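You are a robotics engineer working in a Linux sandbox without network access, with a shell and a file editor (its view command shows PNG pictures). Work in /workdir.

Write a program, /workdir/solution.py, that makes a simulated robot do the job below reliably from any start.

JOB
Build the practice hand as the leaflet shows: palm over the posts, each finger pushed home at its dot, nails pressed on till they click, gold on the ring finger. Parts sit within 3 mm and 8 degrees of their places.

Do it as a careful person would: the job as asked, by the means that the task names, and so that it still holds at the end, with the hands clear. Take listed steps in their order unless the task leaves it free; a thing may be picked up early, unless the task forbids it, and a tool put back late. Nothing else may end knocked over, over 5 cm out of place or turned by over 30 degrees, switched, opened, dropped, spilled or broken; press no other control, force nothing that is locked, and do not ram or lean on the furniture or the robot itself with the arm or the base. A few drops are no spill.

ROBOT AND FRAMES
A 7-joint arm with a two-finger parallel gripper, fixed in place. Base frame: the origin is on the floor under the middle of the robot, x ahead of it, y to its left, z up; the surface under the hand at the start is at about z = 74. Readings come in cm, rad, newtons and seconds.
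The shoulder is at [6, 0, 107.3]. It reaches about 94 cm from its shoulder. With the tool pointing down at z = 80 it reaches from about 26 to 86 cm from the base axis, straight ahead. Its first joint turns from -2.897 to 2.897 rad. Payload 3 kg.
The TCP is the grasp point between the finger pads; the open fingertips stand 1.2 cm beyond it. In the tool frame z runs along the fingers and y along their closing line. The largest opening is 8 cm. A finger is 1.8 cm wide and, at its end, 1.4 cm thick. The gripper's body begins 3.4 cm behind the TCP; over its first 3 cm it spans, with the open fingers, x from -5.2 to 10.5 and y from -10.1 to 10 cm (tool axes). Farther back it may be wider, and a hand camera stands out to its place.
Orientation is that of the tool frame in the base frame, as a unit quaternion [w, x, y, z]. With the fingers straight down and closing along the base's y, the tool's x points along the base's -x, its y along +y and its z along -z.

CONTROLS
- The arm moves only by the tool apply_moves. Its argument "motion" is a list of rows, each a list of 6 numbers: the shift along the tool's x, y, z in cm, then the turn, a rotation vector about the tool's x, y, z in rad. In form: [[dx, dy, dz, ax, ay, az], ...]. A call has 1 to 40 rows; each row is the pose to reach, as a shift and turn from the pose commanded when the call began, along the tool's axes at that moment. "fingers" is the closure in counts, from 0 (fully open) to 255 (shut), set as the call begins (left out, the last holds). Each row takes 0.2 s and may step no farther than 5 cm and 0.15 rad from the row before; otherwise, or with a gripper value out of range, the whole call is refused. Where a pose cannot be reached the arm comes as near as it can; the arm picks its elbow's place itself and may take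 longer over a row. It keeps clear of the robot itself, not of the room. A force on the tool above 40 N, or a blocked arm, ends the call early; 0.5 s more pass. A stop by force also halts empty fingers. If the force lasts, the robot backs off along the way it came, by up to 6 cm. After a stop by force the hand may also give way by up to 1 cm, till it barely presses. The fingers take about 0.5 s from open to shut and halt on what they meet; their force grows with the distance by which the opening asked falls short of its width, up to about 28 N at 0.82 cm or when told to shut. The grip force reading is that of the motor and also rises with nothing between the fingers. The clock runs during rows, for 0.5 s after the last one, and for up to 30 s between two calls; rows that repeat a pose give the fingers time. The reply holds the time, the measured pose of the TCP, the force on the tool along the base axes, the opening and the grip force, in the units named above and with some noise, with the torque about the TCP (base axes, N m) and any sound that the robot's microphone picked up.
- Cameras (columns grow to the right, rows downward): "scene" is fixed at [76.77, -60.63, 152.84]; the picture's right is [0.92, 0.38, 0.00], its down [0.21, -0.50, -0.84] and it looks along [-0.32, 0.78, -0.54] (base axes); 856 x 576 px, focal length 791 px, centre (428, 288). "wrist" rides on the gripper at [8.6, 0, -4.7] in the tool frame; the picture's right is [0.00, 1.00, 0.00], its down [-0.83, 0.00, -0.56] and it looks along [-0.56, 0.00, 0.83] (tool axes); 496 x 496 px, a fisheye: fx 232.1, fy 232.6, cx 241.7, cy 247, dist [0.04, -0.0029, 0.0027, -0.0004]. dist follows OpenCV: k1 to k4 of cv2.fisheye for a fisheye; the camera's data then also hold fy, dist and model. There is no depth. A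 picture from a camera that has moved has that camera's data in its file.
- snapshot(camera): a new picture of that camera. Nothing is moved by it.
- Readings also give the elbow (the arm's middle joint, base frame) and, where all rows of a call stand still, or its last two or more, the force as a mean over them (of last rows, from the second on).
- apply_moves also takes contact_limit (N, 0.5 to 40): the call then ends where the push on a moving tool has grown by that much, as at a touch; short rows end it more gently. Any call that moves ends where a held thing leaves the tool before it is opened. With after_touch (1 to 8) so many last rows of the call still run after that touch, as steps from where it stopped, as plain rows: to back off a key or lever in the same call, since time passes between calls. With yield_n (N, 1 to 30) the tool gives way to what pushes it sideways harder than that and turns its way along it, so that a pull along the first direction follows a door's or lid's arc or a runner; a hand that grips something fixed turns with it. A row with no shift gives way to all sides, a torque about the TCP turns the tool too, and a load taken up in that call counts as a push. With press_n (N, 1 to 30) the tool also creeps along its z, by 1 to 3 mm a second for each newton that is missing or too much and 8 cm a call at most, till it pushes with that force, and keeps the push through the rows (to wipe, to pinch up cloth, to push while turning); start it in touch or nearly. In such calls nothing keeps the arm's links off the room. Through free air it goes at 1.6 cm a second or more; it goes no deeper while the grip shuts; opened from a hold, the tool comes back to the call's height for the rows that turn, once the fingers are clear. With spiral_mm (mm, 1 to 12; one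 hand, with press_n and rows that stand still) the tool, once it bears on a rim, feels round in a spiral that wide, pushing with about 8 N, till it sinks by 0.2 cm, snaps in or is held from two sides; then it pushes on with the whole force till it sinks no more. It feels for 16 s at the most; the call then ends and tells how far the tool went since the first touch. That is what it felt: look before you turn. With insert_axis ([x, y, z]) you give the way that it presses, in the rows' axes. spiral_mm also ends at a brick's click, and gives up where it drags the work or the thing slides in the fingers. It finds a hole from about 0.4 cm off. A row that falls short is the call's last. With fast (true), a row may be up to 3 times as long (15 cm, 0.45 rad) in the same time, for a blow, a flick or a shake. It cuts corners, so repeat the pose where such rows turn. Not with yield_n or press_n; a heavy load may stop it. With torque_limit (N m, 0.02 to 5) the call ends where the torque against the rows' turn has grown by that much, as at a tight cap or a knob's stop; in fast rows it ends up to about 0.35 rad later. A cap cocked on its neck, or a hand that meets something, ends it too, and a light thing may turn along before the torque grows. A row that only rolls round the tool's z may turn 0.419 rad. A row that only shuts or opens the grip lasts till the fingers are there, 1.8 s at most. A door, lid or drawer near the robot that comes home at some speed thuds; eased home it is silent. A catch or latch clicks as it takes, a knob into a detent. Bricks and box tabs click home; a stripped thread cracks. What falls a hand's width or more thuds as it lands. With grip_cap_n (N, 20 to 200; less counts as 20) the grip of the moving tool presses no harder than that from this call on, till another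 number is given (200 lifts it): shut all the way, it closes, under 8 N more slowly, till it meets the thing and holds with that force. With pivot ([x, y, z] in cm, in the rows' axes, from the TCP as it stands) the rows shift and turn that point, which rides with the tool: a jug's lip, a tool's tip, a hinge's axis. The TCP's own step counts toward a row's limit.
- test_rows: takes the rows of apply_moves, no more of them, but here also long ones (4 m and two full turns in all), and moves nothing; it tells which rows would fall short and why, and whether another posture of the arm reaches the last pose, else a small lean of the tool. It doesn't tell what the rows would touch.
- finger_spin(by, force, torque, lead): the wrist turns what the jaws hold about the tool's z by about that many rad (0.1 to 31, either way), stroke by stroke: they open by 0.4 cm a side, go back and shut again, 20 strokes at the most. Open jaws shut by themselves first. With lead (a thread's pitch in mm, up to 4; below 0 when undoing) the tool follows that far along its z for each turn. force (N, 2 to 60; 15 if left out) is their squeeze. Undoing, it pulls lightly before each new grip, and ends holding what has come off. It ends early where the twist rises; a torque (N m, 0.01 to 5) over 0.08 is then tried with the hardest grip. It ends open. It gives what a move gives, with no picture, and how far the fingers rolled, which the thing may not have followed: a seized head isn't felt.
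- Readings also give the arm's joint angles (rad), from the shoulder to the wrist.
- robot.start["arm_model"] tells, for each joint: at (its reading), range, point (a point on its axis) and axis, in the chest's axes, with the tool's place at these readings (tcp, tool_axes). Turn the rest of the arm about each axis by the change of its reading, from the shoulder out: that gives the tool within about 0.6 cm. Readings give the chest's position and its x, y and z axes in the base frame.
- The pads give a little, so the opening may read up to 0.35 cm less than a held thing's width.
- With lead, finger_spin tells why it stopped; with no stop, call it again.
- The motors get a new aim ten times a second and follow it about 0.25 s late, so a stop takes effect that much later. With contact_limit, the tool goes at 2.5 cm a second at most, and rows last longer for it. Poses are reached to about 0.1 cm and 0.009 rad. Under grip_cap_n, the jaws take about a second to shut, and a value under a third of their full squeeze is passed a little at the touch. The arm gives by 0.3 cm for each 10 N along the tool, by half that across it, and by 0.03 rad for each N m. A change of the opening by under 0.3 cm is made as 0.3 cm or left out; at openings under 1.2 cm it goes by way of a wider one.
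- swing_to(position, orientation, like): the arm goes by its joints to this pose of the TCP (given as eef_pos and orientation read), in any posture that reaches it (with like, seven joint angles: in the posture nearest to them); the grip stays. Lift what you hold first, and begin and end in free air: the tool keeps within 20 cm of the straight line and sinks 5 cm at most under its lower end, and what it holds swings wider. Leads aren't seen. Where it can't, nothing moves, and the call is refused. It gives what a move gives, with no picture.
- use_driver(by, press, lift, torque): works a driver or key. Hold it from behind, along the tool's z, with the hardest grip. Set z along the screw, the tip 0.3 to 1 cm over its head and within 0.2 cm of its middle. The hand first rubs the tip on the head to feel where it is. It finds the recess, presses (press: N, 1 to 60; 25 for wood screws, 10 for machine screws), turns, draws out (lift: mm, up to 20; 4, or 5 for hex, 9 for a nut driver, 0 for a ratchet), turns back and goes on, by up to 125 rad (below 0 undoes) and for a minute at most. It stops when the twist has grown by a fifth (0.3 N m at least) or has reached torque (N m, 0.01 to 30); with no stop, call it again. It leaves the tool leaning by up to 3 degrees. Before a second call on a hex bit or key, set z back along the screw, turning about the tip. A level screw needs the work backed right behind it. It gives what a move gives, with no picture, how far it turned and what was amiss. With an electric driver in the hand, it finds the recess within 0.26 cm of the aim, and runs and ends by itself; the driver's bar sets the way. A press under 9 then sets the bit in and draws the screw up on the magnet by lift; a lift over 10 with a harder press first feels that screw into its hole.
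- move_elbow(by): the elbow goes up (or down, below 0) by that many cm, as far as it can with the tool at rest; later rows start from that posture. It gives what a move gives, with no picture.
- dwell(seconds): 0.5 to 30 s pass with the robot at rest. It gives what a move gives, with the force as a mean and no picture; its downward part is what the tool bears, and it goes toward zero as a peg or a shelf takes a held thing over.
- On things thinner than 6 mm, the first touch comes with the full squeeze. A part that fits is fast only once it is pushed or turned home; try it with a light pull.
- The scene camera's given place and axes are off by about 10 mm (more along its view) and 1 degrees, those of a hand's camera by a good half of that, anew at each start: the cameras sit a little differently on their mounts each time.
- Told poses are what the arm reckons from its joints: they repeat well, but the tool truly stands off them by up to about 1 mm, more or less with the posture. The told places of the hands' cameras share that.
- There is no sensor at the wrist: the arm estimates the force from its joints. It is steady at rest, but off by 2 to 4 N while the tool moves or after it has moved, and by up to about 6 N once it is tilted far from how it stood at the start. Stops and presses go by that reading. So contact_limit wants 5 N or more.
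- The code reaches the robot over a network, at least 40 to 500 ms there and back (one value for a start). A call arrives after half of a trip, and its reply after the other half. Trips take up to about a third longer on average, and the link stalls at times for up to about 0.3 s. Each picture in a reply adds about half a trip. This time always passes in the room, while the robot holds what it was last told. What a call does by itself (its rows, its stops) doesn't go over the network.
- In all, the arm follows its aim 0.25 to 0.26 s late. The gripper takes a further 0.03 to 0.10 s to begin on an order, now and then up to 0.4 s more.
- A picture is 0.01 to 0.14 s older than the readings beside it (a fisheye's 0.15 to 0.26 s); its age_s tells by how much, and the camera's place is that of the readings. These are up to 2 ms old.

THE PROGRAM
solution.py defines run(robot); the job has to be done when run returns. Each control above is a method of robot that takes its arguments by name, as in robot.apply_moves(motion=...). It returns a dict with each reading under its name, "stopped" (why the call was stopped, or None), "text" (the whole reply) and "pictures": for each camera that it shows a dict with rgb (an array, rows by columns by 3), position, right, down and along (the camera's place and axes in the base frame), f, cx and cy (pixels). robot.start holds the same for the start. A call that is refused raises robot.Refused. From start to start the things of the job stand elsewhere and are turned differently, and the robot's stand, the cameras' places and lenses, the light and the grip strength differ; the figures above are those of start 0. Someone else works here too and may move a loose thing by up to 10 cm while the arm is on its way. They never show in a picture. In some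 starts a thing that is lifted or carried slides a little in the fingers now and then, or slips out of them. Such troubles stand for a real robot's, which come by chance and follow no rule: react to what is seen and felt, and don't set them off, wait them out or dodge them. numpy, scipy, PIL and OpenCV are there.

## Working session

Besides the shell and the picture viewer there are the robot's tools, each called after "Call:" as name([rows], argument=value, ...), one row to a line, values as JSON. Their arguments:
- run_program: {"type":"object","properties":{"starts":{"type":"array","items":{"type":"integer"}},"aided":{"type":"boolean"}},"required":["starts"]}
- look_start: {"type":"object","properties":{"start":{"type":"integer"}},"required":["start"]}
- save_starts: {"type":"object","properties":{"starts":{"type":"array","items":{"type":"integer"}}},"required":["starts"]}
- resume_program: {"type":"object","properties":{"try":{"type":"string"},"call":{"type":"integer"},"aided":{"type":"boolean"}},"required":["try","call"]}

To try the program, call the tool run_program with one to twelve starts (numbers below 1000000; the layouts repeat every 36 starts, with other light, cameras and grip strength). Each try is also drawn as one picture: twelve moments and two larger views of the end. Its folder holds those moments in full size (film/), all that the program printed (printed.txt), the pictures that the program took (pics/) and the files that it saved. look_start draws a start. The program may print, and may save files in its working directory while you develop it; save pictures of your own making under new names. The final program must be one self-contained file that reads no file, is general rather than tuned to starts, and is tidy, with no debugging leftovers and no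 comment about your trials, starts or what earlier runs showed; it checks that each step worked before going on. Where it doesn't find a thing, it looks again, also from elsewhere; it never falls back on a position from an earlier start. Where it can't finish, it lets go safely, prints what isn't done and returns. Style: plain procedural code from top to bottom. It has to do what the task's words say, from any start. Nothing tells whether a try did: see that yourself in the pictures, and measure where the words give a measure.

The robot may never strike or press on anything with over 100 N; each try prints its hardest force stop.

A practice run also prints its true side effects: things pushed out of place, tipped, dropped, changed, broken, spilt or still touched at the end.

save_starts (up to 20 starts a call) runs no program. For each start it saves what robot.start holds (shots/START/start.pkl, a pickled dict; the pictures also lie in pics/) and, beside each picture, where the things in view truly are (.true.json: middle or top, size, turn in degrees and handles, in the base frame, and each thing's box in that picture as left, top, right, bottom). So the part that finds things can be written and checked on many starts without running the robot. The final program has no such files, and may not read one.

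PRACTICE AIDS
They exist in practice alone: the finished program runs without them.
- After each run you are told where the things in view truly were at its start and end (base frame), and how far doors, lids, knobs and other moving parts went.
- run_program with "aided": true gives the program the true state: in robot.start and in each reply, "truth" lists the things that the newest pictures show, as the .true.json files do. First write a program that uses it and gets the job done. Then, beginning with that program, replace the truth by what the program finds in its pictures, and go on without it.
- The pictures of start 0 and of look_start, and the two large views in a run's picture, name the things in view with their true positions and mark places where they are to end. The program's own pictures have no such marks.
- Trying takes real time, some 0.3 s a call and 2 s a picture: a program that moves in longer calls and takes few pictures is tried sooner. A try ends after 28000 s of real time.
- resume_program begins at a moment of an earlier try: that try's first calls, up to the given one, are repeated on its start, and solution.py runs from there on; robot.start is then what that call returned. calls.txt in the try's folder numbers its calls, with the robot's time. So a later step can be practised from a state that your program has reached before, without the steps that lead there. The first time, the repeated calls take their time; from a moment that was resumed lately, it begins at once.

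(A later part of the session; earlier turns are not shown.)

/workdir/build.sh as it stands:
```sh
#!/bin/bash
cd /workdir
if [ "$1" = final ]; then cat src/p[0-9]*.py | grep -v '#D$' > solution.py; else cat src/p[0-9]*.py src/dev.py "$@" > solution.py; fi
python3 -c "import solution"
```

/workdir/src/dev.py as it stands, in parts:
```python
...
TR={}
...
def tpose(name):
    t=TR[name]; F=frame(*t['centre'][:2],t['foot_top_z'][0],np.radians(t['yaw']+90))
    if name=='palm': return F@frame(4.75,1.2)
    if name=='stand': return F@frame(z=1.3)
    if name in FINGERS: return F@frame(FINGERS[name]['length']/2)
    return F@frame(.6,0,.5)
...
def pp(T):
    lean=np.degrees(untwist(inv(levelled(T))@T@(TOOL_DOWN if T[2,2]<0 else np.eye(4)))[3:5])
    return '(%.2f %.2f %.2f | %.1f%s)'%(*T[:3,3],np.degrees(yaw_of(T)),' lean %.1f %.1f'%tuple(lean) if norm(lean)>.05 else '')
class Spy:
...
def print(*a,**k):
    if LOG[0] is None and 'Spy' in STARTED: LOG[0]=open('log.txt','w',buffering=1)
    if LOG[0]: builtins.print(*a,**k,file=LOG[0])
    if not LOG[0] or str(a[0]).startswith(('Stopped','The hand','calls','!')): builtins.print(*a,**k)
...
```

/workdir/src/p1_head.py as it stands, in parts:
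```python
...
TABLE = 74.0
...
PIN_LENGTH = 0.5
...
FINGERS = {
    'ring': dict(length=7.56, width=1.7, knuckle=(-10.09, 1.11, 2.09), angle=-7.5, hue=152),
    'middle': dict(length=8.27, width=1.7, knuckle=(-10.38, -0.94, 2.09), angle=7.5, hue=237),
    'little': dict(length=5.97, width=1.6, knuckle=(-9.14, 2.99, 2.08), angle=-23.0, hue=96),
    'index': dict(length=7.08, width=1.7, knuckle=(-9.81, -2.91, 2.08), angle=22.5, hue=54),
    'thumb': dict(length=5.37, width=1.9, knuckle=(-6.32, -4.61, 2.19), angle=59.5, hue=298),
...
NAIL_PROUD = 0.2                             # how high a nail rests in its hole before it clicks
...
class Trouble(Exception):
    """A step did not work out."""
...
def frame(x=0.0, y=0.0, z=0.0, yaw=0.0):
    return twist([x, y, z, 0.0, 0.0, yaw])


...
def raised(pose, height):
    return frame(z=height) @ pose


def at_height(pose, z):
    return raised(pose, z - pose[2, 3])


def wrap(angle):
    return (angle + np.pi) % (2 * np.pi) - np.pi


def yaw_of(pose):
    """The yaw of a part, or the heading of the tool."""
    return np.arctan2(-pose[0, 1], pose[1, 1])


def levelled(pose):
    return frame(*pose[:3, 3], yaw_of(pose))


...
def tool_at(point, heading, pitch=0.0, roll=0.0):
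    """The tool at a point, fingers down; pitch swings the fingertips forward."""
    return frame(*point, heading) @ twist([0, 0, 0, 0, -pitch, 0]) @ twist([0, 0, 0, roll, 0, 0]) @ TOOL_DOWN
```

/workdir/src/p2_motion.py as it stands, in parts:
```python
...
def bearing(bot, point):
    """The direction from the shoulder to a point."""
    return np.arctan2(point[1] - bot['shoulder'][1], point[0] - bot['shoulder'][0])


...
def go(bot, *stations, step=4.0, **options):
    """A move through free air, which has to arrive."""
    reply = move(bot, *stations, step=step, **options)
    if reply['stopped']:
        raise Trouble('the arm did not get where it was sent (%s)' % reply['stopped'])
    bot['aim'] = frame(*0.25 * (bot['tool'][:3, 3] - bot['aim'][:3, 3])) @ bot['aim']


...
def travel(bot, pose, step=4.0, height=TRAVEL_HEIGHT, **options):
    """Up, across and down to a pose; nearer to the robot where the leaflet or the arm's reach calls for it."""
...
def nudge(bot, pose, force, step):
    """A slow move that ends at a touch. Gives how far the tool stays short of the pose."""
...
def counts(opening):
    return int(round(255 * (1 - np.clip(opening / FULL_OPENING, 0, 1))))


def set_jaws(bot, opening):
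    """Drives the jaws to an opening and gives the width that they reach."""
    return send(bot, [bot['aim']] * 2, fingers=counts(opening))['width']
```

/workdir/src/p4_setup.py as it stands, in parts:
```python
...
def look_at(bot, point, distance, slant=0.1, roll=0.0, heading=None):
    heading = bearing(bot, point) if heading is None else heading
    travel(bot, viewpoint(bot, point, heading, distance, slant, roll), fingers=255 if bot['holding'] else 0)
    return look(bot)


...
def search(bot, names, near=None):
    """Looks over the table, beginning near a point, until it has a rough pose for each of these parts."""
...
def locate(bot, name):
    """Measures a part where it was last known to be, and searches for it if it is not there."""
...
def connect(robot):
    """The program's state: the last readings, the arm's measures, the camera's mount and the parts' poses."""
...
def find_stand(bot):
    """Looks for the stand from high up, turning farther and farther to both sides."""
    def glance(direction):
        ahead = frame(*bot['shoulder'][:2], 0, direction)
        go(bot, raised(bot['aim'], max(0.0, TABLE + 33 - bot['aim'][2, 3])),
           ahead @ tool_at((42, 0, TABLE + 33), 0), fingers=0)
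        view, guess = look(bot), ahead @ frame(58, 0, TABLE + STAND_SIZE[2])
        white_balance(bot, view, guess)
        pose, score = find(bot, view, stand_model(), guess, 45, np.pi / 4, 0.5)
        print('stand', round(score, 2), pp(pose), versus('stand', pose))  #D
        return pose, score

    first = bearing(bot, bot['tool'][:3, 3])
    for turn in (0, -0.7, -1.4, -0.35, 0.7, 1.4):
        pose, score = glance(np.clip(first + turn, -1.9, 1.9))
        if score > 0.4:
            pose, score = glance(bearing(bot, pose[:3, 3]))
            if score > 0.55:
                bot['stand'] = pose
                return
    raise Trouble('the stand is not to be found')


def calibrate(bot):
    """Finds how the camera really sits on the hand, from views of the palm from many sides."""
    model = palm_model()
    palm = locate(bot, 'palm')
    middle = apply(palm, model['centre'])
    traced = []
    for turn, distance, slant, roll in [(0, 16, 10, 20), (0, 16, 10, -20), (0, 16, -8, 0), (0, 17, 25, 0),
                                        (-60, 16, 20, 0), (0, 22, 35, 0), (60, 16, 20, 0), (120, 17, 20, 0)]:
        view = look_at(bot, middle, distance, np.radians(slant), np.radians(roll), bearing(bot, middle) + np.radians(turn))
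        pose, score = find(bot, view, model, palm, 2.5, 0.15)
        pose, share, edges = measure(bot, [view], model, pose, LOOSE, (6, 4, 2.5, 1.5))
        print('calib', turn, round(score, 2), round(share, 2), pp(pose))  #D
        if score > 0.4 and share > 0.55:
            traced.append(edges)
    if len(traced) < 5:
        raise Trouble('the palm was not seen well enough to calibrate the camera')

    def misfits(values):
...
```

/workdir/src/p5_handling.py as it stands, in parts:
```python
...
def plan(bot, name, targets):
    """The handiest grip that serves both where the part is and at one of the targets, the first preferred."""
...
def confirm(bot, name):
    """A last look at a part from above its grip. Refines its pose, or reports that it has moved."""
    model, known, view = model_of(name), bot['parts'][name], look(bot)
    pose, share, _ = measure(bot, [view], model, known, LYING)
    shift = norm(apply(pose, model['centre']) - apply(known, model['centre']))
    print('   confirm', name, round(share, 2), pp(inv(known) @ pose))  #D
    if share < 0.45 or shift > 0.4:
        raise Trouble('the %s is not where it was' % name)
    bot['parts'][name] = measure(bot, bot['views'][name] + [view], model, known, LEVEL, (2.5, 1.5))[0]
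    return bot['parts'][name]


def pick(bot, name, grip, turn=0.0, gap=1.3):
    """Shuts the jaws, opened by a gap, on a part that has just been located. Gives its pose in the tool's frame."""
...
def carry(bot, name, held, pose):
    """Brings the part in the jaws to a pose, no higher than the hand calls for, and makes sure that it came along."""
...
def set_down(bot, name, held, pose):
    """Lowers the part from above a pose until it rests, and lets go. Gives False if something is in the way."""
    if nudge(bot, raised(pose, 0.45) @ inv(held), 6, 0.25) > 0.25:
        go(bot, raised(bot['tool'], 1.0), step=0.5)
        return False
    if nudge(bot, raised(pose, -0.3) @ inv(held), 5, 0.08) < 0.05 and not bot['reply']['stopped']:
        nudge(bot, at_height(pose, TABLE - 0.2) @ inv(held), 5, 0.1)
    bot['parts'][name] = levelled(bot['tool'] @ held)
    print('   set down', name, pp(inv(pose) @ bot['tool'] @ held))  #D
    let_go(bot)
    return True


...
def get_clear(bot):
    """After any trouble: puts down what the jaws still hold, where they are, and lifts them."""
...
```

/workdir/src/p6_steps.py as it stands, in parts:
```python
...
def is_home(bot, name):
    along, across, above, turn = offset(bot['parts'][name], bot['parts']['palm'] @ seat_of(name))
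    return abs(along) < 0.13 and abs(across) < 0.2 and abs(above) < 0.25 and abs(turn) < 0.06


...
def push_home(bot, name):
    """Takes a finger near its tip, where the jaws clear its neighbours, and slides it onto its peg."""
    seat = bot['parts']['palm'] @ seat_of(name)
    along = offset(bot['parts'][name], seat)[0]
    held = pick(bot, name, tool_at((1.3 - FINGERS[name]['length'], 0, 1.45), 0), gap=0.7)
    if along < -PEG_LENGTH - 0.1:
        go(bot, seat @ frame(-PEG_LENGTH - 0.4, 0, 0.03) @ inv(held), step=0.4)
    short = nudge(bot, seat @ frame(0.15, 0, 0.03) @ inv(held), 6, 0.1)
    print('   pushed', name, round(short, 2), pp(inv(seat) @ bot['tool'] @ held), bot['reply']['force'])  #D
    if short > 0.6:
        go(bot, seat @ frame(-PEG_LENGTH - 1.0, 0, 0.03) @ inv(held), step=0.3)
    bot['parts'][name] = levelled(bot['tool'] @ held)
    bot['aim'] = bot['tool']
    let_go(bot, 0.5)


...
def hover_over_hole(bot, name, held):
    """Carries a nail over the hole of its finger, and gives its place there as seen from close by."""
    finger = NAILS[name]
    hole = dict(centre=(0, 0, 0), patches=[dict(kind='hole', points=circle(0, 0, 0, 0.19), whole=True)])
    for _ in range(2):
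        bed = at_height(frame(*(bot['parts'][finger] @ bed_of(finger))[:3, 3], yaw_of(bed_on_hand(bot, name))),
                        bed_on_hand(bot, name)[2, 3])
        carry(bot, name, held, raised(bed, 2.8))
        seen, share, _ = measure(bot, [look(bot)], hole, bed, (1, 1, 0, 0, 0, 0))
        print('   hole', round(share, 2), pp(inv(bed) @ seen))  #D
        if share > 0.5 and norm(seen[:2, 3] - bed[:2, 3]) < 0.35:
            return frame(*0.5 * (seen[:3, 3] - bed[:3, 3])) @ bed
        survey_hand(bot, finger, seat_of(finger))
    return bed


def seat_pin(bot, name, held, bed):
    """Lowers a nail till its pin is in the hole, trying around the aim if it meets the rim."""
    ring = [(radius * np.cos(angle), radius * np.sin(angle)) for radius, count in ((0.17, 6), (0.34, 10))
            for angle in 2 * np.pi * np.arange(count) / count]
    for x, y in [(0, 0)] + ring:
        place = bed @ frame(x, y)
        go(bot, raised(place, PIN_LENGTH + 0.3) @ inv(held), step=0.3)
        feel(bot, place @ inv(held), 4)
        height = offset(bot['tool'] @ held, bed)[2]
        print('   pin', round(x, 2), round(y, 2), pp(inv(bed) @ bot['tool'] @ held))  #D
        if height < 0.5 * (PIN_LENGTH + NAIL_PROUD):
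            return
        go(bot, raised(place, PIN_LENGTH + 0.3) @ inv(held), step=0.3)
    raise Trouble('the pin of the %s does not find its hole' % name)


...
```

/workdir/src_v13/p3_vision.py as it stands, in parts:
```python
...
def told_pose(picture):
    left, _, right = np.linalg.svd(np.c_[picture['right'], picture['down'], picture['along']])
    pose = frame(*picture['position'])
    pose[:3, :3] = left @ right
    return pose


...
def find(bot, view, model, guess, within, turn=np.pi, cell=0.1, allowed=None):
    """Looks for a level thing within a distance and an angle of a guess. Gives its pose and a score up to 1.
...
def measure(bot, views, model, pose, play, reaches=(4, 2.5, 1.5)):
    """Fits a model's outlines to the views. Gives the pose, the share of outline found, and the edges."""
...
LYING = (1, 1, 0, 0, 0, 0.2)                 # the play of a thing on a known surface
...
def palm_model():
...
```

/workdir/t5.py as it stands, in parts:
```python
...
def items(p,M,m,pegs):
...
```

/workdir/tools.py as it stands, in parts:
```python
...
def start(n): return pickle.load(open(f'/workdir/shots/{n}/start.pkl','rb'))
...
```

```bash
cd /workdir && ls runs/013_start24 runs/013_start24/pics | head -30; grep -v feel runs/013_start24/printed.txt | cut -c1-170 | sed -n 20,130p
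```

```text
runs/013_start24:
calls.txt
film
film.png
pics
printed.txt
solution.py
state_103.pkl
state_132.pkl
state_161.pkl
state_30.pkl
state_73.pkl

runs/013_start24/pics:
000_scene.json
000_scene.png
000_wrist.json
000_wrist.png
002_wrist.json
002_wrist.png
004_wrist.json
004_wrist.png
007_wrist.json
007_wrist.png
010_wrist.json
010_wrist.png
012_wrist.json
012_wrist.png
014_wrist.json
014_wrist.png
   search gold nail 0.72 (68.47 17.89 75.70 | 41.1)
   search red nail 4 0.63 (71.14 20.24 75.70 | 40.2)
   search ring 0.89 (17.85 69.11 74.60 | 37.5)
   search middle 0.92 (23.13 61.77 74.60 | 32.9)
   search little 0.91 (24.30 57.86 74.60 | 37.0)
   search index 0.89 (27.53 54.01 74.60 | 29.0)
   search thumb 0.9 (19.69 64.31 74.60 | 29.8)
===== the palm 30 47.4
   inspect palm 0.98 (62.04 26.98 74.63 | 40.2)
   inspect palm 0.98 (62.07 27.01 74.63 | 40.7)
   loose fit 0.95 (61.94 27.09 74.60 | 41.1 lean 0.3 -0.3)
   inspected palm 0.95 (61.94 27.09 74.59 | 41.1) err (0.08 0.02 -0.01 | 0.1)
   stand by palm 0.25 (-1.36 -0.15 0.00 | 5.2)
posts 0.67 0.78 (46.89 48.23 75.30 | 46.1) err (-0.00 -0.03 0.00 | 0.1)
   plan palm cost 0.0 turn 0 (-1.20 0.00 2.30 | -0.0) 0
   confirm palm 0.87 (-0.05 0.03 0.00 | -0.0)
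   gripped palm 5.18 (0.03 -0.03 -0.00 | 0.1 lean 0.1 -0.2)
      #45 {} [59.62, 28.18, 81.57] F [0.1, -0.5, -0.4] w 0.0 row 4: the held thing left the tool; the 
Trying again: the arm did not get where it was sent (stopped in row 4: the held thing left the tool; the commanded pose is now the measured one)
   inspect palm 0.97 (62.40 27.01 74.60 | 39.1)
   inspect palm 0.98 (62.40 27.06 74.60 | 39.7)
   loose fit 0.97 (62.28 27.13 74.56 | 40.1 lean 0.3 -0.1)
   inspected palm 0.97 (62.28 27.12 74.55 | 40.1) err (0.04 0.02 -0.05 | 0.1)
   stand by palm 0.29 (-1.67 -0.28 0.00 | -0.6)
posts 0.77 0.73 (46.93 48.24 75.30 | 46.1) err (0.03 -0.05 0.00 | 0.1)
   plan palm cost 0.0 turn 0 (-1.20 0.00 2.30 | -0.0) 0
   confirm palm 0.86 (-0.03 0.06 0.00 | 0.0)
   gripped palm 5.18 (-0.03 0.01 0.02 | 0.1 lean -0.1 -0.1)
   in hand palm 0.83 (-0.00 -0.00 -0.03 | 0.0 lean 0.4 0.0)
   set down palm (0.06 -0.00 -0.05 | -0.0 lean 0.2 -0.2)
   inspect palm 0.98 (47.08 48.22 75.30 | 45.4)
   inspect palm 0.98 (47.06 48.26 75.30 | 45.7)
   loose fit 0.96 (46.95 48.30 75.32 | 46.0 lean 0.1 -0.2)
   inspected palm 0.96 (46.95 48.30 75.32 | 46.0) err (-0.02 0.10 0.02 | 0.0)
   stand by palm 0.68 (0.12 0.21 0.00 | -0.9)
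===== the ring finger 73 114.6
   inspect ring 0.92 (18.01 69.08 74.60 | 36.4)
   inspect ring 0.5 (17.87 69.19 74.60 | 37.1)
   loose fit 0.98 (17.88 69.02 74.78 | 36.4 lean 0.0 -0.4)
   inspected ring 0.98 (17.87 69.02 74.77 | 36.4) err (0.01 -0.01 0.17 | 0.4)
   plan ring cost 0.0 turn 0 (-4.08 0.00 1.55 | -0.0) 0
   confirm ring 0.76 (-0.19 0.09 0.00 | 0.5)
   gripped ring 1.49 (-0.05 -0.02 -0.01 | 0.2 lean 0.0 -0.1)
      #84 {'contact_limit': 5} [33.06, 36.97, 76.98] F [0.2, -3.2, 2.8] w 1.49 row 9: changed by as much as was asked;  
      #85 {'contact_limit': 5} [33.04, 36.93, 76.95] F [0.4, -3.3, 2.6] w 1.49 row 5: changed by as much as was asked;  
   set down ring (-0.01 -0.02 0.08 | -0.1 lean 0.1 -0.0)
   hand 0.74 0.87 (47.01 48.32 75.29 | 46.1) err (0.03 0.06 -0.01 | 0.1)
   finger ring 0.98 1.0 (-3.10 0.01 0.07 | -0.1)
   confirm ring 1.0 (-0.05 0.01 0.00 | 0.1)
   gripped ring 1.46 (-0.05 0.04 0.03 | 0.3 lean -0.0 0.1)
      #97 {'contact_limit': 6} [33.89, 37.59, 76.73] F [-1.1, -2.6, 0.0] w 1.46 row 22: changed by as much as was asked; 
   pushed ring 0.16 (-0.01 -0.03 0.02 | -0.4 lean 0.0 0.1) [-1.1, -2.6, 0.0]
   hand 0.76 0.81 (46.96 48.30 75.33 | 46.2) err (-0.01 0.09 0.03 | 0.2)
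   finger ring 0.98 0.96 (0.02 -0.03 0.01 | -0.6)
===== the middle finger 103 165.1
   inspect middle 0.85 (23.17 61.78 74.60 | 33.4)
   inspect middle 0.84 (23.11 61.84 74.60 | 34.0)
   loose fit 1.0 (23.08 61.72 74.68 | 33.3 lean 0.0 -0.6)
   inspected middle 1.0 (23.07 61.72 74.64 | 33.3) err (-0.02 -0.02 0.04 | 0.3)
   plan middle cost 0.0 turn 0 (-4.43 0.00 1.55 | -0.0) 0
   confirm middle 1.0 (-0.02 0.02 0.00 | 0.2)
   gripped middle 1.51 (0.03 0.02 -0.01 | 0.0 lean -0.1 -0.1)
      #114 {'contact_limit': 5} [35.58, 33.48, 76.87] F [-0.5, -1.6, 1.5] w 1.51 row 9: changed by as much as was asked;  
   set down middle (-0.02 -0.03 -0.02 | 0.1 lean -0.2 -0.1)
   hand 0.93 0.92 (46.94 48.29 75.32 | 46.3) err (-0.04 0.09 0.02 | 0.3)
   finger middle 0.98 1.0 (-3.00 0.01 0.04 | -0.0)
   confirm middle 1.0 (-0.03 0.02 0.00 | 0.2)
   gripped middle 1.49 (0.03 0.02 0.01 | -0.0 lean -0.1 -0.2)
   pushed middle 0.13 (0.02 0.02 0.03 | 0.1 lean 0.1 -0.1) [-2.1, -3.5, 1.8]
   hand 0.86 0.76 (46.97 48.31 75.30 | 46.5) err (0.00 0.09 -0.00 | 0.5)
   finger middle 0.98 1.0 (0.01 0.03 0.03 | -0.3)
===== the little finger 132 213.2
   inspect little 0.86 (24.30 57.89 74.60 | 38.4)
   inspect little 0.84 (24.15 57.98 74.60 | 40.3)
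   loose fit 0.99 (24.19 57.86 74.72 | 38.4 lean -0.0 -0.2)
   inspected little 0.97 (24.19 57.86 74.71 | 38.4) err (-0.04 0.06 0.11 | 0.4)
   plan little cost 0.0 turn 0 (-3.28 0.00 1.55 | -0.0) 0
   confirm little 0.94 (-0.08 -0.03 0.00 | -0.2)
   gripped little 1.39 (-0.06 -0.05 -0.04 | 0.3 lean -0.2 -0.1)
      #143 {'contact_limit': 5} [32.07, 41.03, 76.92] F [1.0, -1.3, 3.5] w 1.39 row 9: changed by as much as was asked;  
   set down little (0.01 0.07 0.03 | -0.0 lean -0.2 0.2)
   hand 0.64 0.85 (47.07 48.28 75.24 | 46.0) err (0.05 -0.00 -0.06 | 0.0)
   finger little 0.96 0.92 (-3.02 0.01 0.06 | 0.2)
   confirm little 1.0 (0.04 -0.01 0.00 | -0.1)
   gripped little 1.34 (-0.03 0.01 -0.01 | 0.1 lean -0.1 -0.1)
      #155 {'contact_limit': 6} [33.77, 41.77, 76.76] F [-0.9, -2.4, 1.3] w 1.37 row 22: changed by as much as was asked; 
   pushed little 0.14 (0.01 0.05 0.07 | 0.1 lean 0.1 -0.1) [-0.9, -2.4, 1.3]
   hand 0.83 0.8 (46.98 48.33 75.31 | 46.4) err (0.01 0.10 0.01 | 0.4)
   finger little 0.9 0.92 (0.00 0.03 0.02 | -0.6)
===== the index finger 161 260.5
   inspect index 0.88 (27.52 54.09 74.60 | 30.8)
   inspect index 0.92 (27.43 54.13 74.60 | 32.8)
   loose fit 0.86 (27.41 54.03 74.60 | 31.2 lean 0.0 0.1)
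   inspected index 0.85 (27.41 54.03 74.61 | 31.2) err (-0.02 0.02 0.01 | 0.2)
   plan index cost 0.0 turn 0 (-3.84 0.00 1.55 | -0.0) 0
   confirm index 1.0 (0.00 -0.00 0.00 | 0.2)
   gripped index 1.51 (-0.04 -0.01 0.00 | -0.2 lean -0.0 0.1)
      #170 {} [25.24, 50.67, 81.66] F [-0.7, -2.3, 1.1] w 0.0 row 4: the held thing left the tool; the 
Trying again: the arm did not get where it was sent (stopped in row 4: the held thing left the tool; the commanded pose is now the measured one)
   inspect index 0.0 (28.39 52.79 74.60 | 33.7 lean 0.4 0.0)
   search index 0.21 (44.39 38.53 74.60 | -1.3)
   search index 0.0 (65.86 22.16 74.60 | -0.0)
   search index 0.0 (22.65 63.79 74.60 | -0.0)
   search index 0.2 (28.52 50.32 75.30 | -8.8)
   search index 0.0 (34.12 55.52 74.60 | -0.0)
   search index 0.0 (47.61 14.75 74.60 | -0.0)
   search index 0.1 (27.52 50.87 74.60 | -8.4)
   search index 0.0 (30.43 25.74 74.60 | -0.0)
   search index 0.0 (74.66 5.36 74.60 | -0.0)
   search index 0.0 (5.58 69.13 74.60 | -0.0)
   search index 0.0 (79.90 28.08 74.60 | -0.0)
```

```bash
cd /workdir && grep -H "   pin \|   hole " runs/015_*/log.txt runs/016*/log.txt | cut -c6-120 | awk '{$1=$1};1' | head -80; grep -h "TRUE" runs/015_*/log.txt; cat shots/0/pics/000_scene.true.json | head -c 900
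```

```text
015_start37/log.txt: hole 1.0 (-0.01 -0.01 0.00 | -0.0)
015_start37/log.txt: pin 0 0 (0.03 -0.05 0.13 | -0.1 lean -0.0 -0.3)
015_start37/log.txt: hole 1.0 (-0.05 -0.02 0.00 | 0.0)
015_start37/log.txt: pin 0 0 (0.07 -0.01 0.12 | -0.1 lean 0.1 -0.3)
015_start37/log.txt: hole 1.0 (0.10 -0.01 0.00 | -0.0)
015_start37/log.txt: pin 0 0 (0.08 0.01 0.18 | -0.0 lean 0.1 -0.1)
015_start37/log.txt: hole 1.0 (-0.11 -0.04 0.00 | -0.0)
015_start37/log.txt: pin 0 0 (0.00 0.06 0.12 | 0.1 lean 0.4 -0.2)
015_start37/log.txt: hole 1.0 (-0.05 0.10 0.00 | -0.0)
015_start37/log.txt: pin 0 0 (0.05 0.09 0.06 | -0.0 lean 0.4 -0.2)
015_start47/log.txt: hole 1.0 (0.01 -0.08 0.00 | -0.0)
015_start47/log.txt: pin 0 0 (0.05 0.01 0.30 | 0.0 lean 0.1 -0.1)
015_start47/log.txt: hole 1.0 (-0.03 -0.08 0.00 | -0.0)
015_start47/log.txt: pin 0 0 (0.01 -0.01 0.37 | 0.0 lean 0.1 -0.3)
015_start47/log.txt: pin 0.17 0.0 (0.23 0.03 0.79 | 0.0 lean 0.1 -0.3)
015_start47/log.txt: pin 0.09 0.15 (0.09 0.14 0.72 | 0.0 lean 0.1 -0.3)
015_start47/log.txt: pin -0.08 0.15 (-0.06 0.16 0.32 | 0.0 lean 0.1 -0.3)
015_start47/log.txt: hole 1.0 (0.10 -0.12 0.00 | -0.0)
015_start47/log.txt: pin 0 0 (0.03 -0.01 0.76 | -0.3 lean -0.1 -0.2)
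015_start47/log.txt: pin 0.17 0.0 (0.20 0.01 0.73 | -0.3 lean -0.1 -0.1)
015_start47/log.txt: pin 0.09 0.15 (0.05 0.13 0.66 | -0.2 lean -0.1 -0.1)
015_start47/log.txt: pin -0.08 0.15 (-0.09 0.20 0.70 | -0.2 lean 0.0 -0.3)
015_start47/log.txt: pin -0.17 0.0 (-0.17 0.03 0.29 | -0.2 lean -0.1 -0.2)
015_start47/log.txt: hole 1.0 (-0.06 -0.13 0.00 | -0.0)
015_start47/log.txt: pin 0 0 (0.01 0.01 0.14 | 0.2 lean 0.1 -0.3)
015_start47/log.txt: hole 1.0 (0.07 -0.05 0.00 | 0.0)
015_start47/log.txt: pin 0 0 (-0.03 -0.05 0.21 | 0.1 lean 0.2 -0.0)
015_start65/log.txt: hole 1.0 (0.05 -0.09 0.00 | 0.0)
015_start65/log.txt: pin 0 0 (0.02 0.05 0.17 | 0.2 lean -0.1 -0.1)
015_start65/log.txt: hole 1.0 (0.00 -0.05 0.00 | -0.0)
015_start65/log.txt: pin 0 0 (0.03 -0.04 0.16 | 0.1 lean -0.1 -0.1)
015_start65/log.txt: hole 1.0 (-0.05 -0.04 0.00 | -0.0)
015_start65/log.txt: pin 0 0 (0.04 0.02 0.12 | 0.1 lean -0.1 -0.2)
015_start65/log.txt: hole 1.0 (0.06 0.14 0.00 | -0.0)
015_start65/log.txt: pin 0 0 (0.06 -0.04 0.16 | -0.4 lean 0.1 -0.2)
015_start65/log.txt: hole 0.0 (-0.00 -0.00 0.00 | 0.0)
015_start65/log.txt: hole 0.0 (0.00 0.00 0.00 | 0.0)
015_start65/log.txt: pin 0 0 (0.02 0.02 0.60 | 0.0 lean 0.0 -0.2)
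015_start65/log.txt: pin 0.17 0.0 (0.23 -0.02 0.66 | -0.0 lean 0.0 -0.1)
015_start65/log.txt: pin 0.09 0.15 (0.06 0.19 0.63 | -0.0 lean 0.0 -0.1)
015_start65/log.txt: pin -0.08 0.15 (-0.07 0.19 0.24 | -0.0 lean 0.0 -0.1)
TRUE palm (-12.60 -31.91 -0.70 | -146.0)
TRUE ring (-0.16 33.79 -0.70 | 19.5) nail (20.89 -36.67 -0.50 | 27.5)
TRUE middle (9.93 27.16 -0.70 | 1.5) nail (8.59 -37.65 -0.50 | 12.5)
TRUE little (-3.03 18.34 -0.70 | 37.0) nail (31.08 -31.44 -0.50 | 43.0)
TRUE index (14.49 18.41 -0.70 | -15.5) nail (-2.13 -34.44 -0.50 | -2.5)
TRUE thumb (32.22 20.74 -0.70 | -54.5) nail (-17.51 -22.83 -0.50 | -39.5)
TRUE palm (0.11 -0.21 0.00 | -0.0)
TRUE ring (0.08 -0.14 0.00 | 0.5) nail (0.11 -0.15 0.10 | -0.5)
TRUE middle (0.07 -0.17 0.00 | 0.5) nail (0.09 -0.20 0.10 | 0.5)
TRUE little (0.21 0.06 0.00 | -1.0) nail (0.23 0.08 0.10 | -2.0)
TRUE index (0.09 -0.08 0.00 | 0.5) nail (0.10 -0.12 0.10 | 0.5)
TRUE thumb (-0.10 -0.11 0.00 | -0.5) nail (-0.12 -0.05 0.10 | -1.5)
TRUE palm (0.09 -0.11 0.00 | 1.0)
TRUE ring (0.13 -0.40 0.00 | 1.5) nail (0.13 -0.47 0.10 | 2.5)
TRUE middle (0.02 -0.45 0.00 | 2.5) nail (0.06 -0.57 0.10 | 2.5)
TRUE little (0.14 -0.38 0.00 | 3.0) nail (0.15 -0.57 0.10 | 3.0)
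TRUE index (-0.03 -0.38 0.00 | 1.5) nail (-0.02 -0.45 0.10 | -2.5)
TRUE thumb (-0.04 -0.25 0.00 | 0.5) nail (-0.06 -0.35 0.10 | -0.5)
TRUE palm (-0.02 -0.02 0.00 | -0.0)
TRUE ring (4.98 37.85 -0.70 | 31.5) nail (7.72 -35.74 -0.50 | 4.5)
TRUE middle (14.85 30.63 -0.70 | -8.5) nail (-0.27 -32.60 -0.50 | -10.5)
TRUE little (-1.29 23.52 -0.70 | 27.0) nail (15.54 -36.47 -0.50 | 20.0)
TRUE index (18.57 18.75 -0.70 | -168.5) nail (-9.38 -27.27 -0.50 | -25.5)
TRUE thumb (39.65 17.56 -0.70 | -64.5) nail (-22.83 -11.28 -0.50 | -62.5)
TRUE palm (2.87 -24.62 -0.70 | 14.0)
TRUE ring (0.80 35.43 -0.70 | 34.5) nail (16.71 -38.54 -0.50 | 21.5)
TRUE middle (13.41 28.76 -0.70 | 16.5) nail (7.68 -37.63 -0.50 | 6.5)
TRUE little (-0.13 22.22 -0.70 | 52.0) nail (27.82 -34.53 -0.50 | 37.0)
TRUE index (19.59 18.54 -0.70 | 25.5) nail (-3.01 -34.19 -0.50 | -8.5)
TRUE thumb (34.92 19.78 -0.70 | -39.5) nail (-21.01 -20.00 -0.50 | -45.5)
TRUE palm (0.19 -0.13 0.00 | 0.0)
TRUE ring (0.17 -0.09 0.00 | -0.5) nail (0.18 -0.05 0.10 | -0.5)
TRUE middle (0.08 -0.17 0.00 | 0.5) nail (0.06 -0.12 0.10 | 0.5)
TRUE little (0.23 -0.04 0.00 | -0.0) nail (0.18 -0.02 0.10 | -1.0)
TRUE index (0.14 -0.21 0.00 | 0.5) nail (0.15 -0.17 0.10 | 0.5)
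TRUE thumb (-0.02 -0.13 0.00 | -1.5) nail (-0.01 -0.16 0.10 | 0.5)
{"time_s": 0.0, "things": [{"name": "practice stand", "centre": [35.7, 43.9, 76.2], "size": [25.0, 27.0, 4.5], "yaw": -52.0, "tilt": 0, "foot_top_z": [74.0, 78.5], "box": [349, 266, 533, 370]}, {"name": "practice palm", "centre": [51.4, 21.8, 75.9], "size": [10.7, 15.6, 2.7], "yaw": 162.0, "tilt": 0, "foot_top_z": [74.6, 77.3], "box": [437, 382, 536, 461]}, {"name": "practice ring finger", "centre": [11.5, 71.2, 75.4], "size": [1.7, 7.6, 1.6], "yaw": -40.0, "tilt": 0, "foot_top_z": [74.6, 76.2], "box": [362, 207, 398, 223]}, {"name": "practice thumb", "centre": [14.8, 68.1, 75.4], "size": [1.9, 5.4, 1.6], "yaw": -47.0, "tilt": 0, "foot_top_z": [74.6, 76.2], "box": [374, 218, 402, 231]}, {"name": "practice middle finger", "centre": [17.9, 65.3, 75.4], "size": [1.7, 8.3, 1.6], "yaw": -43.0, "tilt": 0, "foot_top_z": [74.6, 76.2], "box": [376, 226, 416, 242]}, {"name": "practice little finge
```

```bash
cd /workdir && grep -H "^posts\|in hand\|set down palm\|inspected palm\|   hand " runs/015_start47/log.txt runs/015_start37/log.txt | cut -c6-130 | awk '{$1=$1};1' | head -40; grep -h "^posts" runs/01[345]*/log.txt runs/01[34]*/printed.txt
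```

```text
015_start47/log.txt: inspected palm 0.93 (61.34 31.10 74.23 | -122.3) err (-1.01 0.36 -0.37 | -0.3)
015_start47/log.txt: inspected palm 0.97 (60.40 30.35 74.50 | -123.1) err (0.12 -0.04 -0.10 | -1.1)
015_start47/log.txt:posts 0.8 0.54 (49.09 57.73 75.30 | 45.5) err (-0.08 -0.15 0.00 | 0.5)
015_start47/log.txt: in hand palm 0.8 (-0.02 0.10 -0.01 | -0.6 lean -0.3 -0.1)
015_start47/log.txt: in hand palm 0.82 (0.01 0.00 0.00 | -0.0 lean 0.1 -0.1)
015_start47/log.txt: set down palm (0.03 0.02 -0.19 | -0.0 lean -0.2 -0.0)
015_start47/log.txt: inspected palm 0.94 (49.24 57.50 75.14 | 45.5) err (-0.03 -0.04 -0.16 | -0.5)
015_start47/log.txt: hand 0.66 0.91 (49.22 57.38 75.13 | 45.5) err (-0.13 -0.11 -0.17 | -0.5)
015_start47/log.txt: hand 0.75 0.76 (49.28 57.55 75.18 | 45.6) err (-0.04 -0.10 -0.12 | -0.4)
015_start47/log.txt: hand 0.8 0.96 (49.38 57.52 75.14 | 45.6) err (0.01 -0.20 -0.16 | -0.4)
015_start47/log.txt: hand 0.72 0.74 (49.32 57.55 75.15 | 46.0) err (-0.07 -0.14 -0.15 | -1.0)
015_start47/log.txt: hand 0.66 0.85 (49.24 57.50 75.12 | 45.9) err (-0.15 -0.12 -0.18 | -1.1)
015_start47/log.txt: hand 0.82 0.76 (49.17 57.62 75.27 | 46.2) err (-0.12 0.02 -0.03 | -0.8)
015_start47/log.txt: hand 0.95 0.83 (49.44 57.39 75.27 | 45.8) err (-0.10 -0.33 -0.03 | -1.2)
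015_start47/log.txt: hand 0.91 0.73 (49.37 57.61 75.19 | 46.1) err (0.01 -0.13 -0.11 | -0.9)
015_start47/log.txt: hand 0.6 0.76 (49.28 57.74 75.10 | 46.3) err (0.04 0.02 -0.20 | -0.7)
015_start47/log.txt: hand 0.75 0.75 (49.56 57.52 75.21 | 45.5) err (0.08 -0.34 -0.09 | -1.5)
015_start47/log.txt: hand 0.6 0.89 (49.34 57.70 75.12 | 46.0) err (0.06 -0.05 -0.18 | -1.0)
015_start47/log.txt: hand 0.77 0.72 (49.39 57.66 75.09 | 45.9) err (0.04 -0.03 -0.21 | -0.1)
015_start47/log.txt: hand 0.77 0.83 (49.32 57.69 75.03 | 45.8) err (0.02 0.04 -0.27 | -0.2)
015_start47/log.txt: hand 0.64 0.84 (49.34 57.62 75.14 | 45.5) err (-0.02 -0.02 -0.16 | -0.5)
015_start47/log.txt: hand 0.61 0.76 (49.35 57.62 75.16 | 45.5) err (-0.01 -0.17 -0.14 | -0.5)
015_start47/log.txt: hand 0.89 0.72 (49.37 57.55 75.16 | 45.6) err (-0.05 -0.23 -0.14 | -0.4)
015_start47/log.txt: hand 0.91 0.89 (49.38 57.52 75.21 | 45.6) err (-0.14 -0.19 -0.09 | -0.4)
015_start47/log.txt: hand 0.87 0.89 (49.38 57.51 75.22 | 45.5) err (-0.14 -0.20 -0.08 | -0.5)
015_start47/log.txt: hand 0.77 0.7 (49.33 57.69 75.02 | 45.7) err (-0.04 -0.04 -0.28 | -0.3)
015_start47/log.txt: hand 0.74 0.92 (49.33 57.50 75.21 | 45.6) err (-0.18 -0.17 -0.09 | -0.4)
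015_start47/log.txt: hand 0.69 0.91 (49.33 57.50 75.24 | 45.6) err (-0.18 -0.17 -0.06 | -0.4)
015_start47/log.txt: hand 0.7 0.73 (49.28 57.55 75.24 | 45.7) err (-0.19 -0.10 -0.06 | -0.3)
015_start47/log.txt: hand 0.73 0.81 (49.33 57.60 75.12 | 45.6) err (-0.12 -0.10 -0.18 | -0.4)
015_start47/log.txt: hand 0.76 0.78 (49.21 57.64 75.23 | 46.1) err (-0.14 -0.07 -0.07 | -0.9)
015_start47/log.txt: hand 0.58 0.92 (49.27 57.57 75.21 | 46.0) err (-0.15 -0.16 -0.09 | -1.0)
015_start47/log.txt: hand 0.6 0.9 (49.27 57.54 75.23 | 46.0) err (-0.18 -0.18 -0.07 | -1.0)
015_start47/log.txt: hand 0.63 0.92 (49.26 57.56 75.21 | 46.0) err (-0.17 -0.16 -0.09 | -1.0)
015_start47/log.txt: hand 0.82 0.81 (49.26 57.67 75.15 | 46.0) err (-0.10 -0.08 -0.15 | -1.0)
015_start47/log.txt: hand 0.62 0.85 (49.18 57.60 75.23 | 46.0) err (-0.19 -0.07 -0.07 | -1.0)
015_start47/log.txt: hand 0.61 0.81 (49.24 57.58 75.25 | 45.7) err (-0.19 -0.05 -0.05 | -0.3)
015_start47/log.txt: hand 0.69 0.83 (49.37 57.67 75.17 | 45.8) err (-0.04 -0.08 -0.13 | -0.2)
015_start47/log.txt: hand 0.9 0.87 (49.44 57.52 75.27 | 45.8) err (-0.10 -0.24 -0.03 | -0.2)
015_start47/log.txt: hand 0.68 0.92 (49.38 57.51 75.22 | 45.8) err (-0.14 -0.19 -0.08 | -0.2)
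posts 0.72 0.71 (58.93 50.88 75.30 | 36.8) err (-0.05 0.01 0.00 | -0.2)
posts 0.8 0.54 (49.09 57.73 75.30 | 45.5) err (-0.08 -0.15 0.00 | 0.5)
posts 0.36 0.81 (39.63 58.23 75.30 | 42.2) err (0.02 -0.01 0.00 | 0.2)
posts 0.64 0.64 (62.08 55.96 75.30 | 51.6) err (-0.03 0.01 0.00 | -0.4)
posts 0.67 0.78 (46.89 48.23 75.30 | 46.1) err (-0.00 -0.03 0.00 | 0.1)
posts 0.77 0.73 (46.93 48.24 75.30 | 46.1) err (0.03 -0.05 0.00 | 0.1)
posts 0.73 0.65 (62.59 6.18 75.30 | -0.0) err (-0.01 0.01 0.00 | -0.0)
posts 0.12 0.14 (59.41 7.57 75.30 | -46.5) err (-1.52 7.64 0.00 | -46.5)
posts 0.13 0.14 (59.24 7.41 75.30 | -38.0) err (-2.37 6.47 0.00 | -38.0)
posts 0.0 0.07 (62.57 55.76 75.30 | 53.6) err (5.72 -2.40 0.00 | 3.6)
posts 0.83 0.58 (57.47 52.70 75.30 | 50.0) err (0.01 0.05 0.00 | -0.0)
```

```bash
cd /workdir && cp -r src src_v15 && python3 - <<'EOF'
import re
def sub(path, old, new, n=1):
    s=open(path).read()
    assert s.count(old)>=1, (path, old)
    open(path,'w').write(s.replace(old,new,n))
p='src/p4_setup.py'
sub(p,'''    """Looks for the stand from high up, turning farther and farther to both sides."""''',
      '''    """Looks for the stand from high up: where the room's camera is aimed, then farther and farther to both sides."""''')
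sub(p,'''    first = bearing(bot, bot['tool'][:3, 3])
    for turn in (0, -0.7, -1.4, -0.35, 0.7, 1.4):
        pose, score = glance(np.clip(first + turn, -1.9, 1.9))
        if score > 0.4:
            pose, score = glance(bearing(bot, pose[:3, 3]))
            if score > 0.55:
                bot['stand'] = pose
                return
''','''    eye, along = told_pose(bot['robot'].start['pictures']['scene'])[:3, [3, 2]].T
    first = bearing(bot, eye + along * (TABLE - eye[2]) / along[2])
    for turn in (0, -0.5, 0.5, -1.1, 1.1):
        rough, score = glance(np.clip(first + turn, -1.9, 1.9))
        if score > 0.4:
            pose, score = glance(bearing(bot, rough[:3, 3]))
            if score > 0.55 and norm(pose[:3, 3] - rough[:3, 3]) < 4:
                bot['stand'] = pose
                return
''')
sub(p,'''    model = palm_model()
    palm = locate(bot, 'palm')
    middle''','''    search(bot, ['palm'])
    if 'palm' not in bot['parts']:
        raise Trouble('the palm is not to be found')
    model, palm = palm_model(), bot['parts']['palm']
    middle''')
sub(p,'''(0, 17, 25, 0),
                                        (-60, 16, 20, 0), (0, 22, 35, 0), (60, 16, 20, 0), (120, 17, 20, 0)]:''',
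'''(0, 15, 40, 0),
                                        (-60, 16, 20, 0), (0, 22, 30, 0), (60, 16, 20, 0), (120, 17, 20, 0)]:''')
sub(p,'find(bot, view, model, palm, 2.5, 0.15)','find(bot, view, model, palm, 3.5, 0.15)')
p='src/p5_handling.py'
sub(p,'measure(bot, [view], model, known, LYING)','measure(bot, [view], model, known, LYING, (7, 4, 2.5, 1.5))')
sub(p,'share < 0.45 or shift > 0.4','share < 0.45 or shift > 0.5')
sub(p,'''    bot['parts'][name] = levelled(bot['tool'] @ held)
    print('   set down\'''','''    rest = levelled(bot['tool'] @ held)
    bot['parts'][name] = at_height(rest, pose[2, 3]) if abs(rest[2, 3] - pose[2, 3]) < 0.5 else rest
    print('   set down\'''')
p='src/p6_steps.py'
sub(p,'abs(turn) < 0.06\n','abs(turn) < 0.075\n')
sub(p,'''    held = pick(bot, name, tool_at((1.3 - FINGERS[name]['length'], 0, 1.45), 0), gap=0.7)
''','''    held = pick(bot, name, tool_at((0.9 - FINGERS[name]['length'], 0, 1.45), 0), gap=0.7)
    seat = at_height(seat, (bot['tool'] @ held)[2, 3])
''')
sub(p,'''        if height < 0.5 * (PIN_LENGTH + NAIL_PROUD):
            return
''','''        if height < max([PIN_LENGTH - 0.08] + [rim - 0.25 for rim in rims[-1:]]):
            return
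        rims.append(height)
''')
sub(p,'''    for x, y in [(0, 0)] + ring:
''','''    rims = []
    for x, y in [(0, 0)] + ring + [(0, 0)]:
''')
sub(p,'''        carry(bot, name, held, raised(bed, 2.8))
''','''        heading = yaw_of(bed @ inv(held))
        carry(bot, name, held, frame(-1.2 * np.cos(heading), -1.2 * np.sin(heading), 2.8) @ bed)
''')
EOF
grep -n "hover_over_hole" -A16 src/p6_steps.py | head -40
```

```text
181:def hover_over_hole(bot, name, held):
182-    """Carries a nail over the hole of its finger, and gives its place there as seen from close by."""
183-    finger = NAILS[name]
184-    hole = dict(centre=(0, 0, 0), patches=[dict(kind='hole', points=circle(0, 0, 0, 0.19), whole=True)])
185-    for _ in range(2):
186-        bed = at_height(frame(*(bot['parts'][finger] @ bed_of(finger))[:3, 3], yaw_of(bed_on_hand(bot, name))),
187-                        bed_on_hand(bot, name)[2, 3])
188-        heading = yaw_of(bed @ inv(held))
189-        carry(bot, name, held, frame(-1.2 * np.cos(heading), -1.2 * np.sin(heading), 2.8) @ bed)
190-        seen, share, _ = measure(bot, [look(bot)], hole, bed, (1, 1, 0, 0, 0, 0))
191-        print('   hole', round(share, 2), pp(inv(bed) @ seen))  #D
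192-        if share > 0.5 and norm(seen[:2, 3] - bed[:2, 3]) < 0.35:
193-            return frame(*0.5 * (seen[:3, 3] - bed[:3, 3])) @ bed
194-        survey_hand(bot, finger, seat_of(finger))
195-    return bed
196-
197-
--
236:    bed = hover_over_hole(bot, name, held)
237-    clicks = bot['clicks']
238-    seat_pin(bot, name, held, bed)
239-    if bot['clicks'] > clicks:
240-        bot['clicked'].add(name)
241-    bot['parts'][name] = at_height(bed_on_hand(bot, name), (bot['tool'] @ held)[2, 3])
242-    across = offset(bot['parts'][name], bed)[1]
243-    go(bot, frame(*across * bed[:3, 1]) @ bot['tool'], step=0.1)
244-    let_go(bot, 0.6)
245-    return False
246-
247-
248-def sort_nails(bot):
249-    """Hands out the red nails by their distance, since the farthest needs the grip that suits the little finger."""
250-    names = [name for name in NAILS if name.startswith('red') and name in bot['parts']]
251-    poses = sorted((bot['parts'][name] for name in names), key=lambda pose: norm(pose[:2, 3] - bot['shoulder'][:2]))
252-    bot['parts'].update(zip(names, poses))
```

```bash
cd /workdir && python3 - <<'EOF'
def sub(path, old, new, n=1):
    s=open(path).read()
    assert s.count(old)>=1, (path, old)
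    open(path,'w').write(s.replace(old,new,n))
p='src/p6_steps.py'
sub(p,"frame(-1.2 * np.cos(heading), -1.2 * np.sin(heading), 2.8) @ bed","frame(1.5 * np.cos(heading), 1.5 * np.sin(heading), 2.8) @ bed")
sub(p,'''    rims = []
''','''    go(bot, raised(bed, 2.0) @ inv(held), step=0.8)
    rims = []
''')
EOF
grep -n "straighten\|width" runs/015_start47/log.txt | head; grep -n "gripped" runs/015_start47/log.txt | cut -c1-100
cat > src/exp9.py <<'EOF'
def run(robot):
    robot=Spy(robot); bot=connect(robot); bot['stand']=st=tpose('stand')
    nails={k:tpose(k) for k in TR if k.startswith('nail')}
    for k,N in nails.items():
        if abs(wrap(yaw_of(N)-yaw_of(st)))>1.6: nails[k]=frame(*TR[k]['centre'][:2],N[2,3],yaw_of(N)+np.pi)@frame(.6)
    def report(note,at):
        TR.clear()
        look_at(bot,at,11,.2,-.3); look_at(bot,at,11,.5,.3)
        for k,t in TR.items():
            if k.startswith('nail') and (t['tilt'] or t['centre'][2]<75.7): print('!',note,t['centre'],t['yaw'],'tilt',t['tilt'],t['size'],t['foot_top_z'])
    for i,(k,N) in enumerate(sorted(nails.items(),key=lambda kv:norm(kv[1][:2,3]))):
        name='red nail 1'; bot['parts'][name]=N
        try:
            turn,grip,_=plan(bot,name,[st@frame(-8,0,1.2)])
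            travel(bot,raised(N@grip,2),fingers=counts(2.8)); nudge(bot,N@grip,8,.4); w=set_jaws(bot,0); bot['holding']=name
            go(bot,raised(bot['aim'],.8),step=.3)
            held=inv(grip)
            carry(bot,name,held,st@frame(-8,0,4))
            carry(bot,name,held,raised(N,2.5))
            print('! carried',i,w,bot['reply']['width'])
            go(bot,frame(*(-1.0*i*N[:3,0]))@bot['aim'],fingers=counts(3)); bot['holding']=None
            report('dropped %d'%i,N[:3,3])
        except Trouble as t:
            print('! trouble',i,t,bot['reply']['eef_pos'],pp(N)); get_clear(bot); report('slipped %d'%i,N[:3,3])
EOF
./build.sh src/exp9.py
```

```text
40:   gripped palm 5.18 (-0.01 0.05 0.04 | -0.1 lean 0.1 0.0)
61:   gripped ring 1.44 (0.07 0.01 0.03 | -0.2 lean 0.2 -0.2)
68:   gripped ring 1.44 (-0.03 0.03 0.00 | 0.1 lean 0.1 -0.2)
79:   gripped middle 1.51 (-0.02 0.01 0.00 | 0.1 lean -0.1 -0.3)
85:   gripped middle 1.48 (-0.00 0.05 -0.01 | 0.2 lean -0.2 0.1)
111:   gripped little 1.37 (-0.00 -0.00 0.03 | 0.2 lean -0.2 -0.1)
118:   gripped little 1.33 (0.01 0.01 0.03 | 0.3 lean -0.1 -0.0)
129:   gripped index 1.51 (-0.01 -0.01 0.01 | 0.2 lean 0.1 -0.1)
138:   gripped index 1.48 (0.04 -0.06 -0.03 | -0.0 lean 0.3 -0.2)
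144:   gripped index 1.48 (-0.01 -0.04 -0.00 | 0.1 lean -0.1 -0.1)
155:   gripped thumb 1.66 (-0.02 -0.00 0.02 | 0.0 lean 0.3 -0.4)
162:   gripped thumb 1.66 (-0.05 0.02 0.04 | 0.0 lean 0.2 0.0)
168:   gripped thumb 1.66 (0.00 0.01 0.06 | -0.2 lean -0.2 0.1)
176:   gripped thumb 1.66 (-0.05 -0.03 0.03 | 0.1 lean 0.1 0.2)
190:   gripped red nail 1 1.22 (-0.00 -0.01 0.06 | -0.0 lean 0.0 -0.1)
226:   gripped red nail 2 1.26 (0.02 0.01 0.02 | -0.1 lean 0.0 -0.1)
280:   gripped red nail 3 1.22 (-0.01 -0.05 -0.02 | -0.1 lean -0.1 -0.0)
331:   gripped ring 1.44 (-0.01 0.04 0.02 | -0.1 lean -0.0 0.4)
341:   gripped gold nail 1.22 (-0.08 -0.01 -0.02 | 0.0 lean -0.1 -0.1)
355:   gripped gold nail 1.22 (-0.06 0.01 -0.04 | 0.0 lean 0.1 -0.2)
385:   gripped red nail 4 1.26 (-0.03 0.03 -0.03 | -0.1 lean 0.1 -0.2)
```

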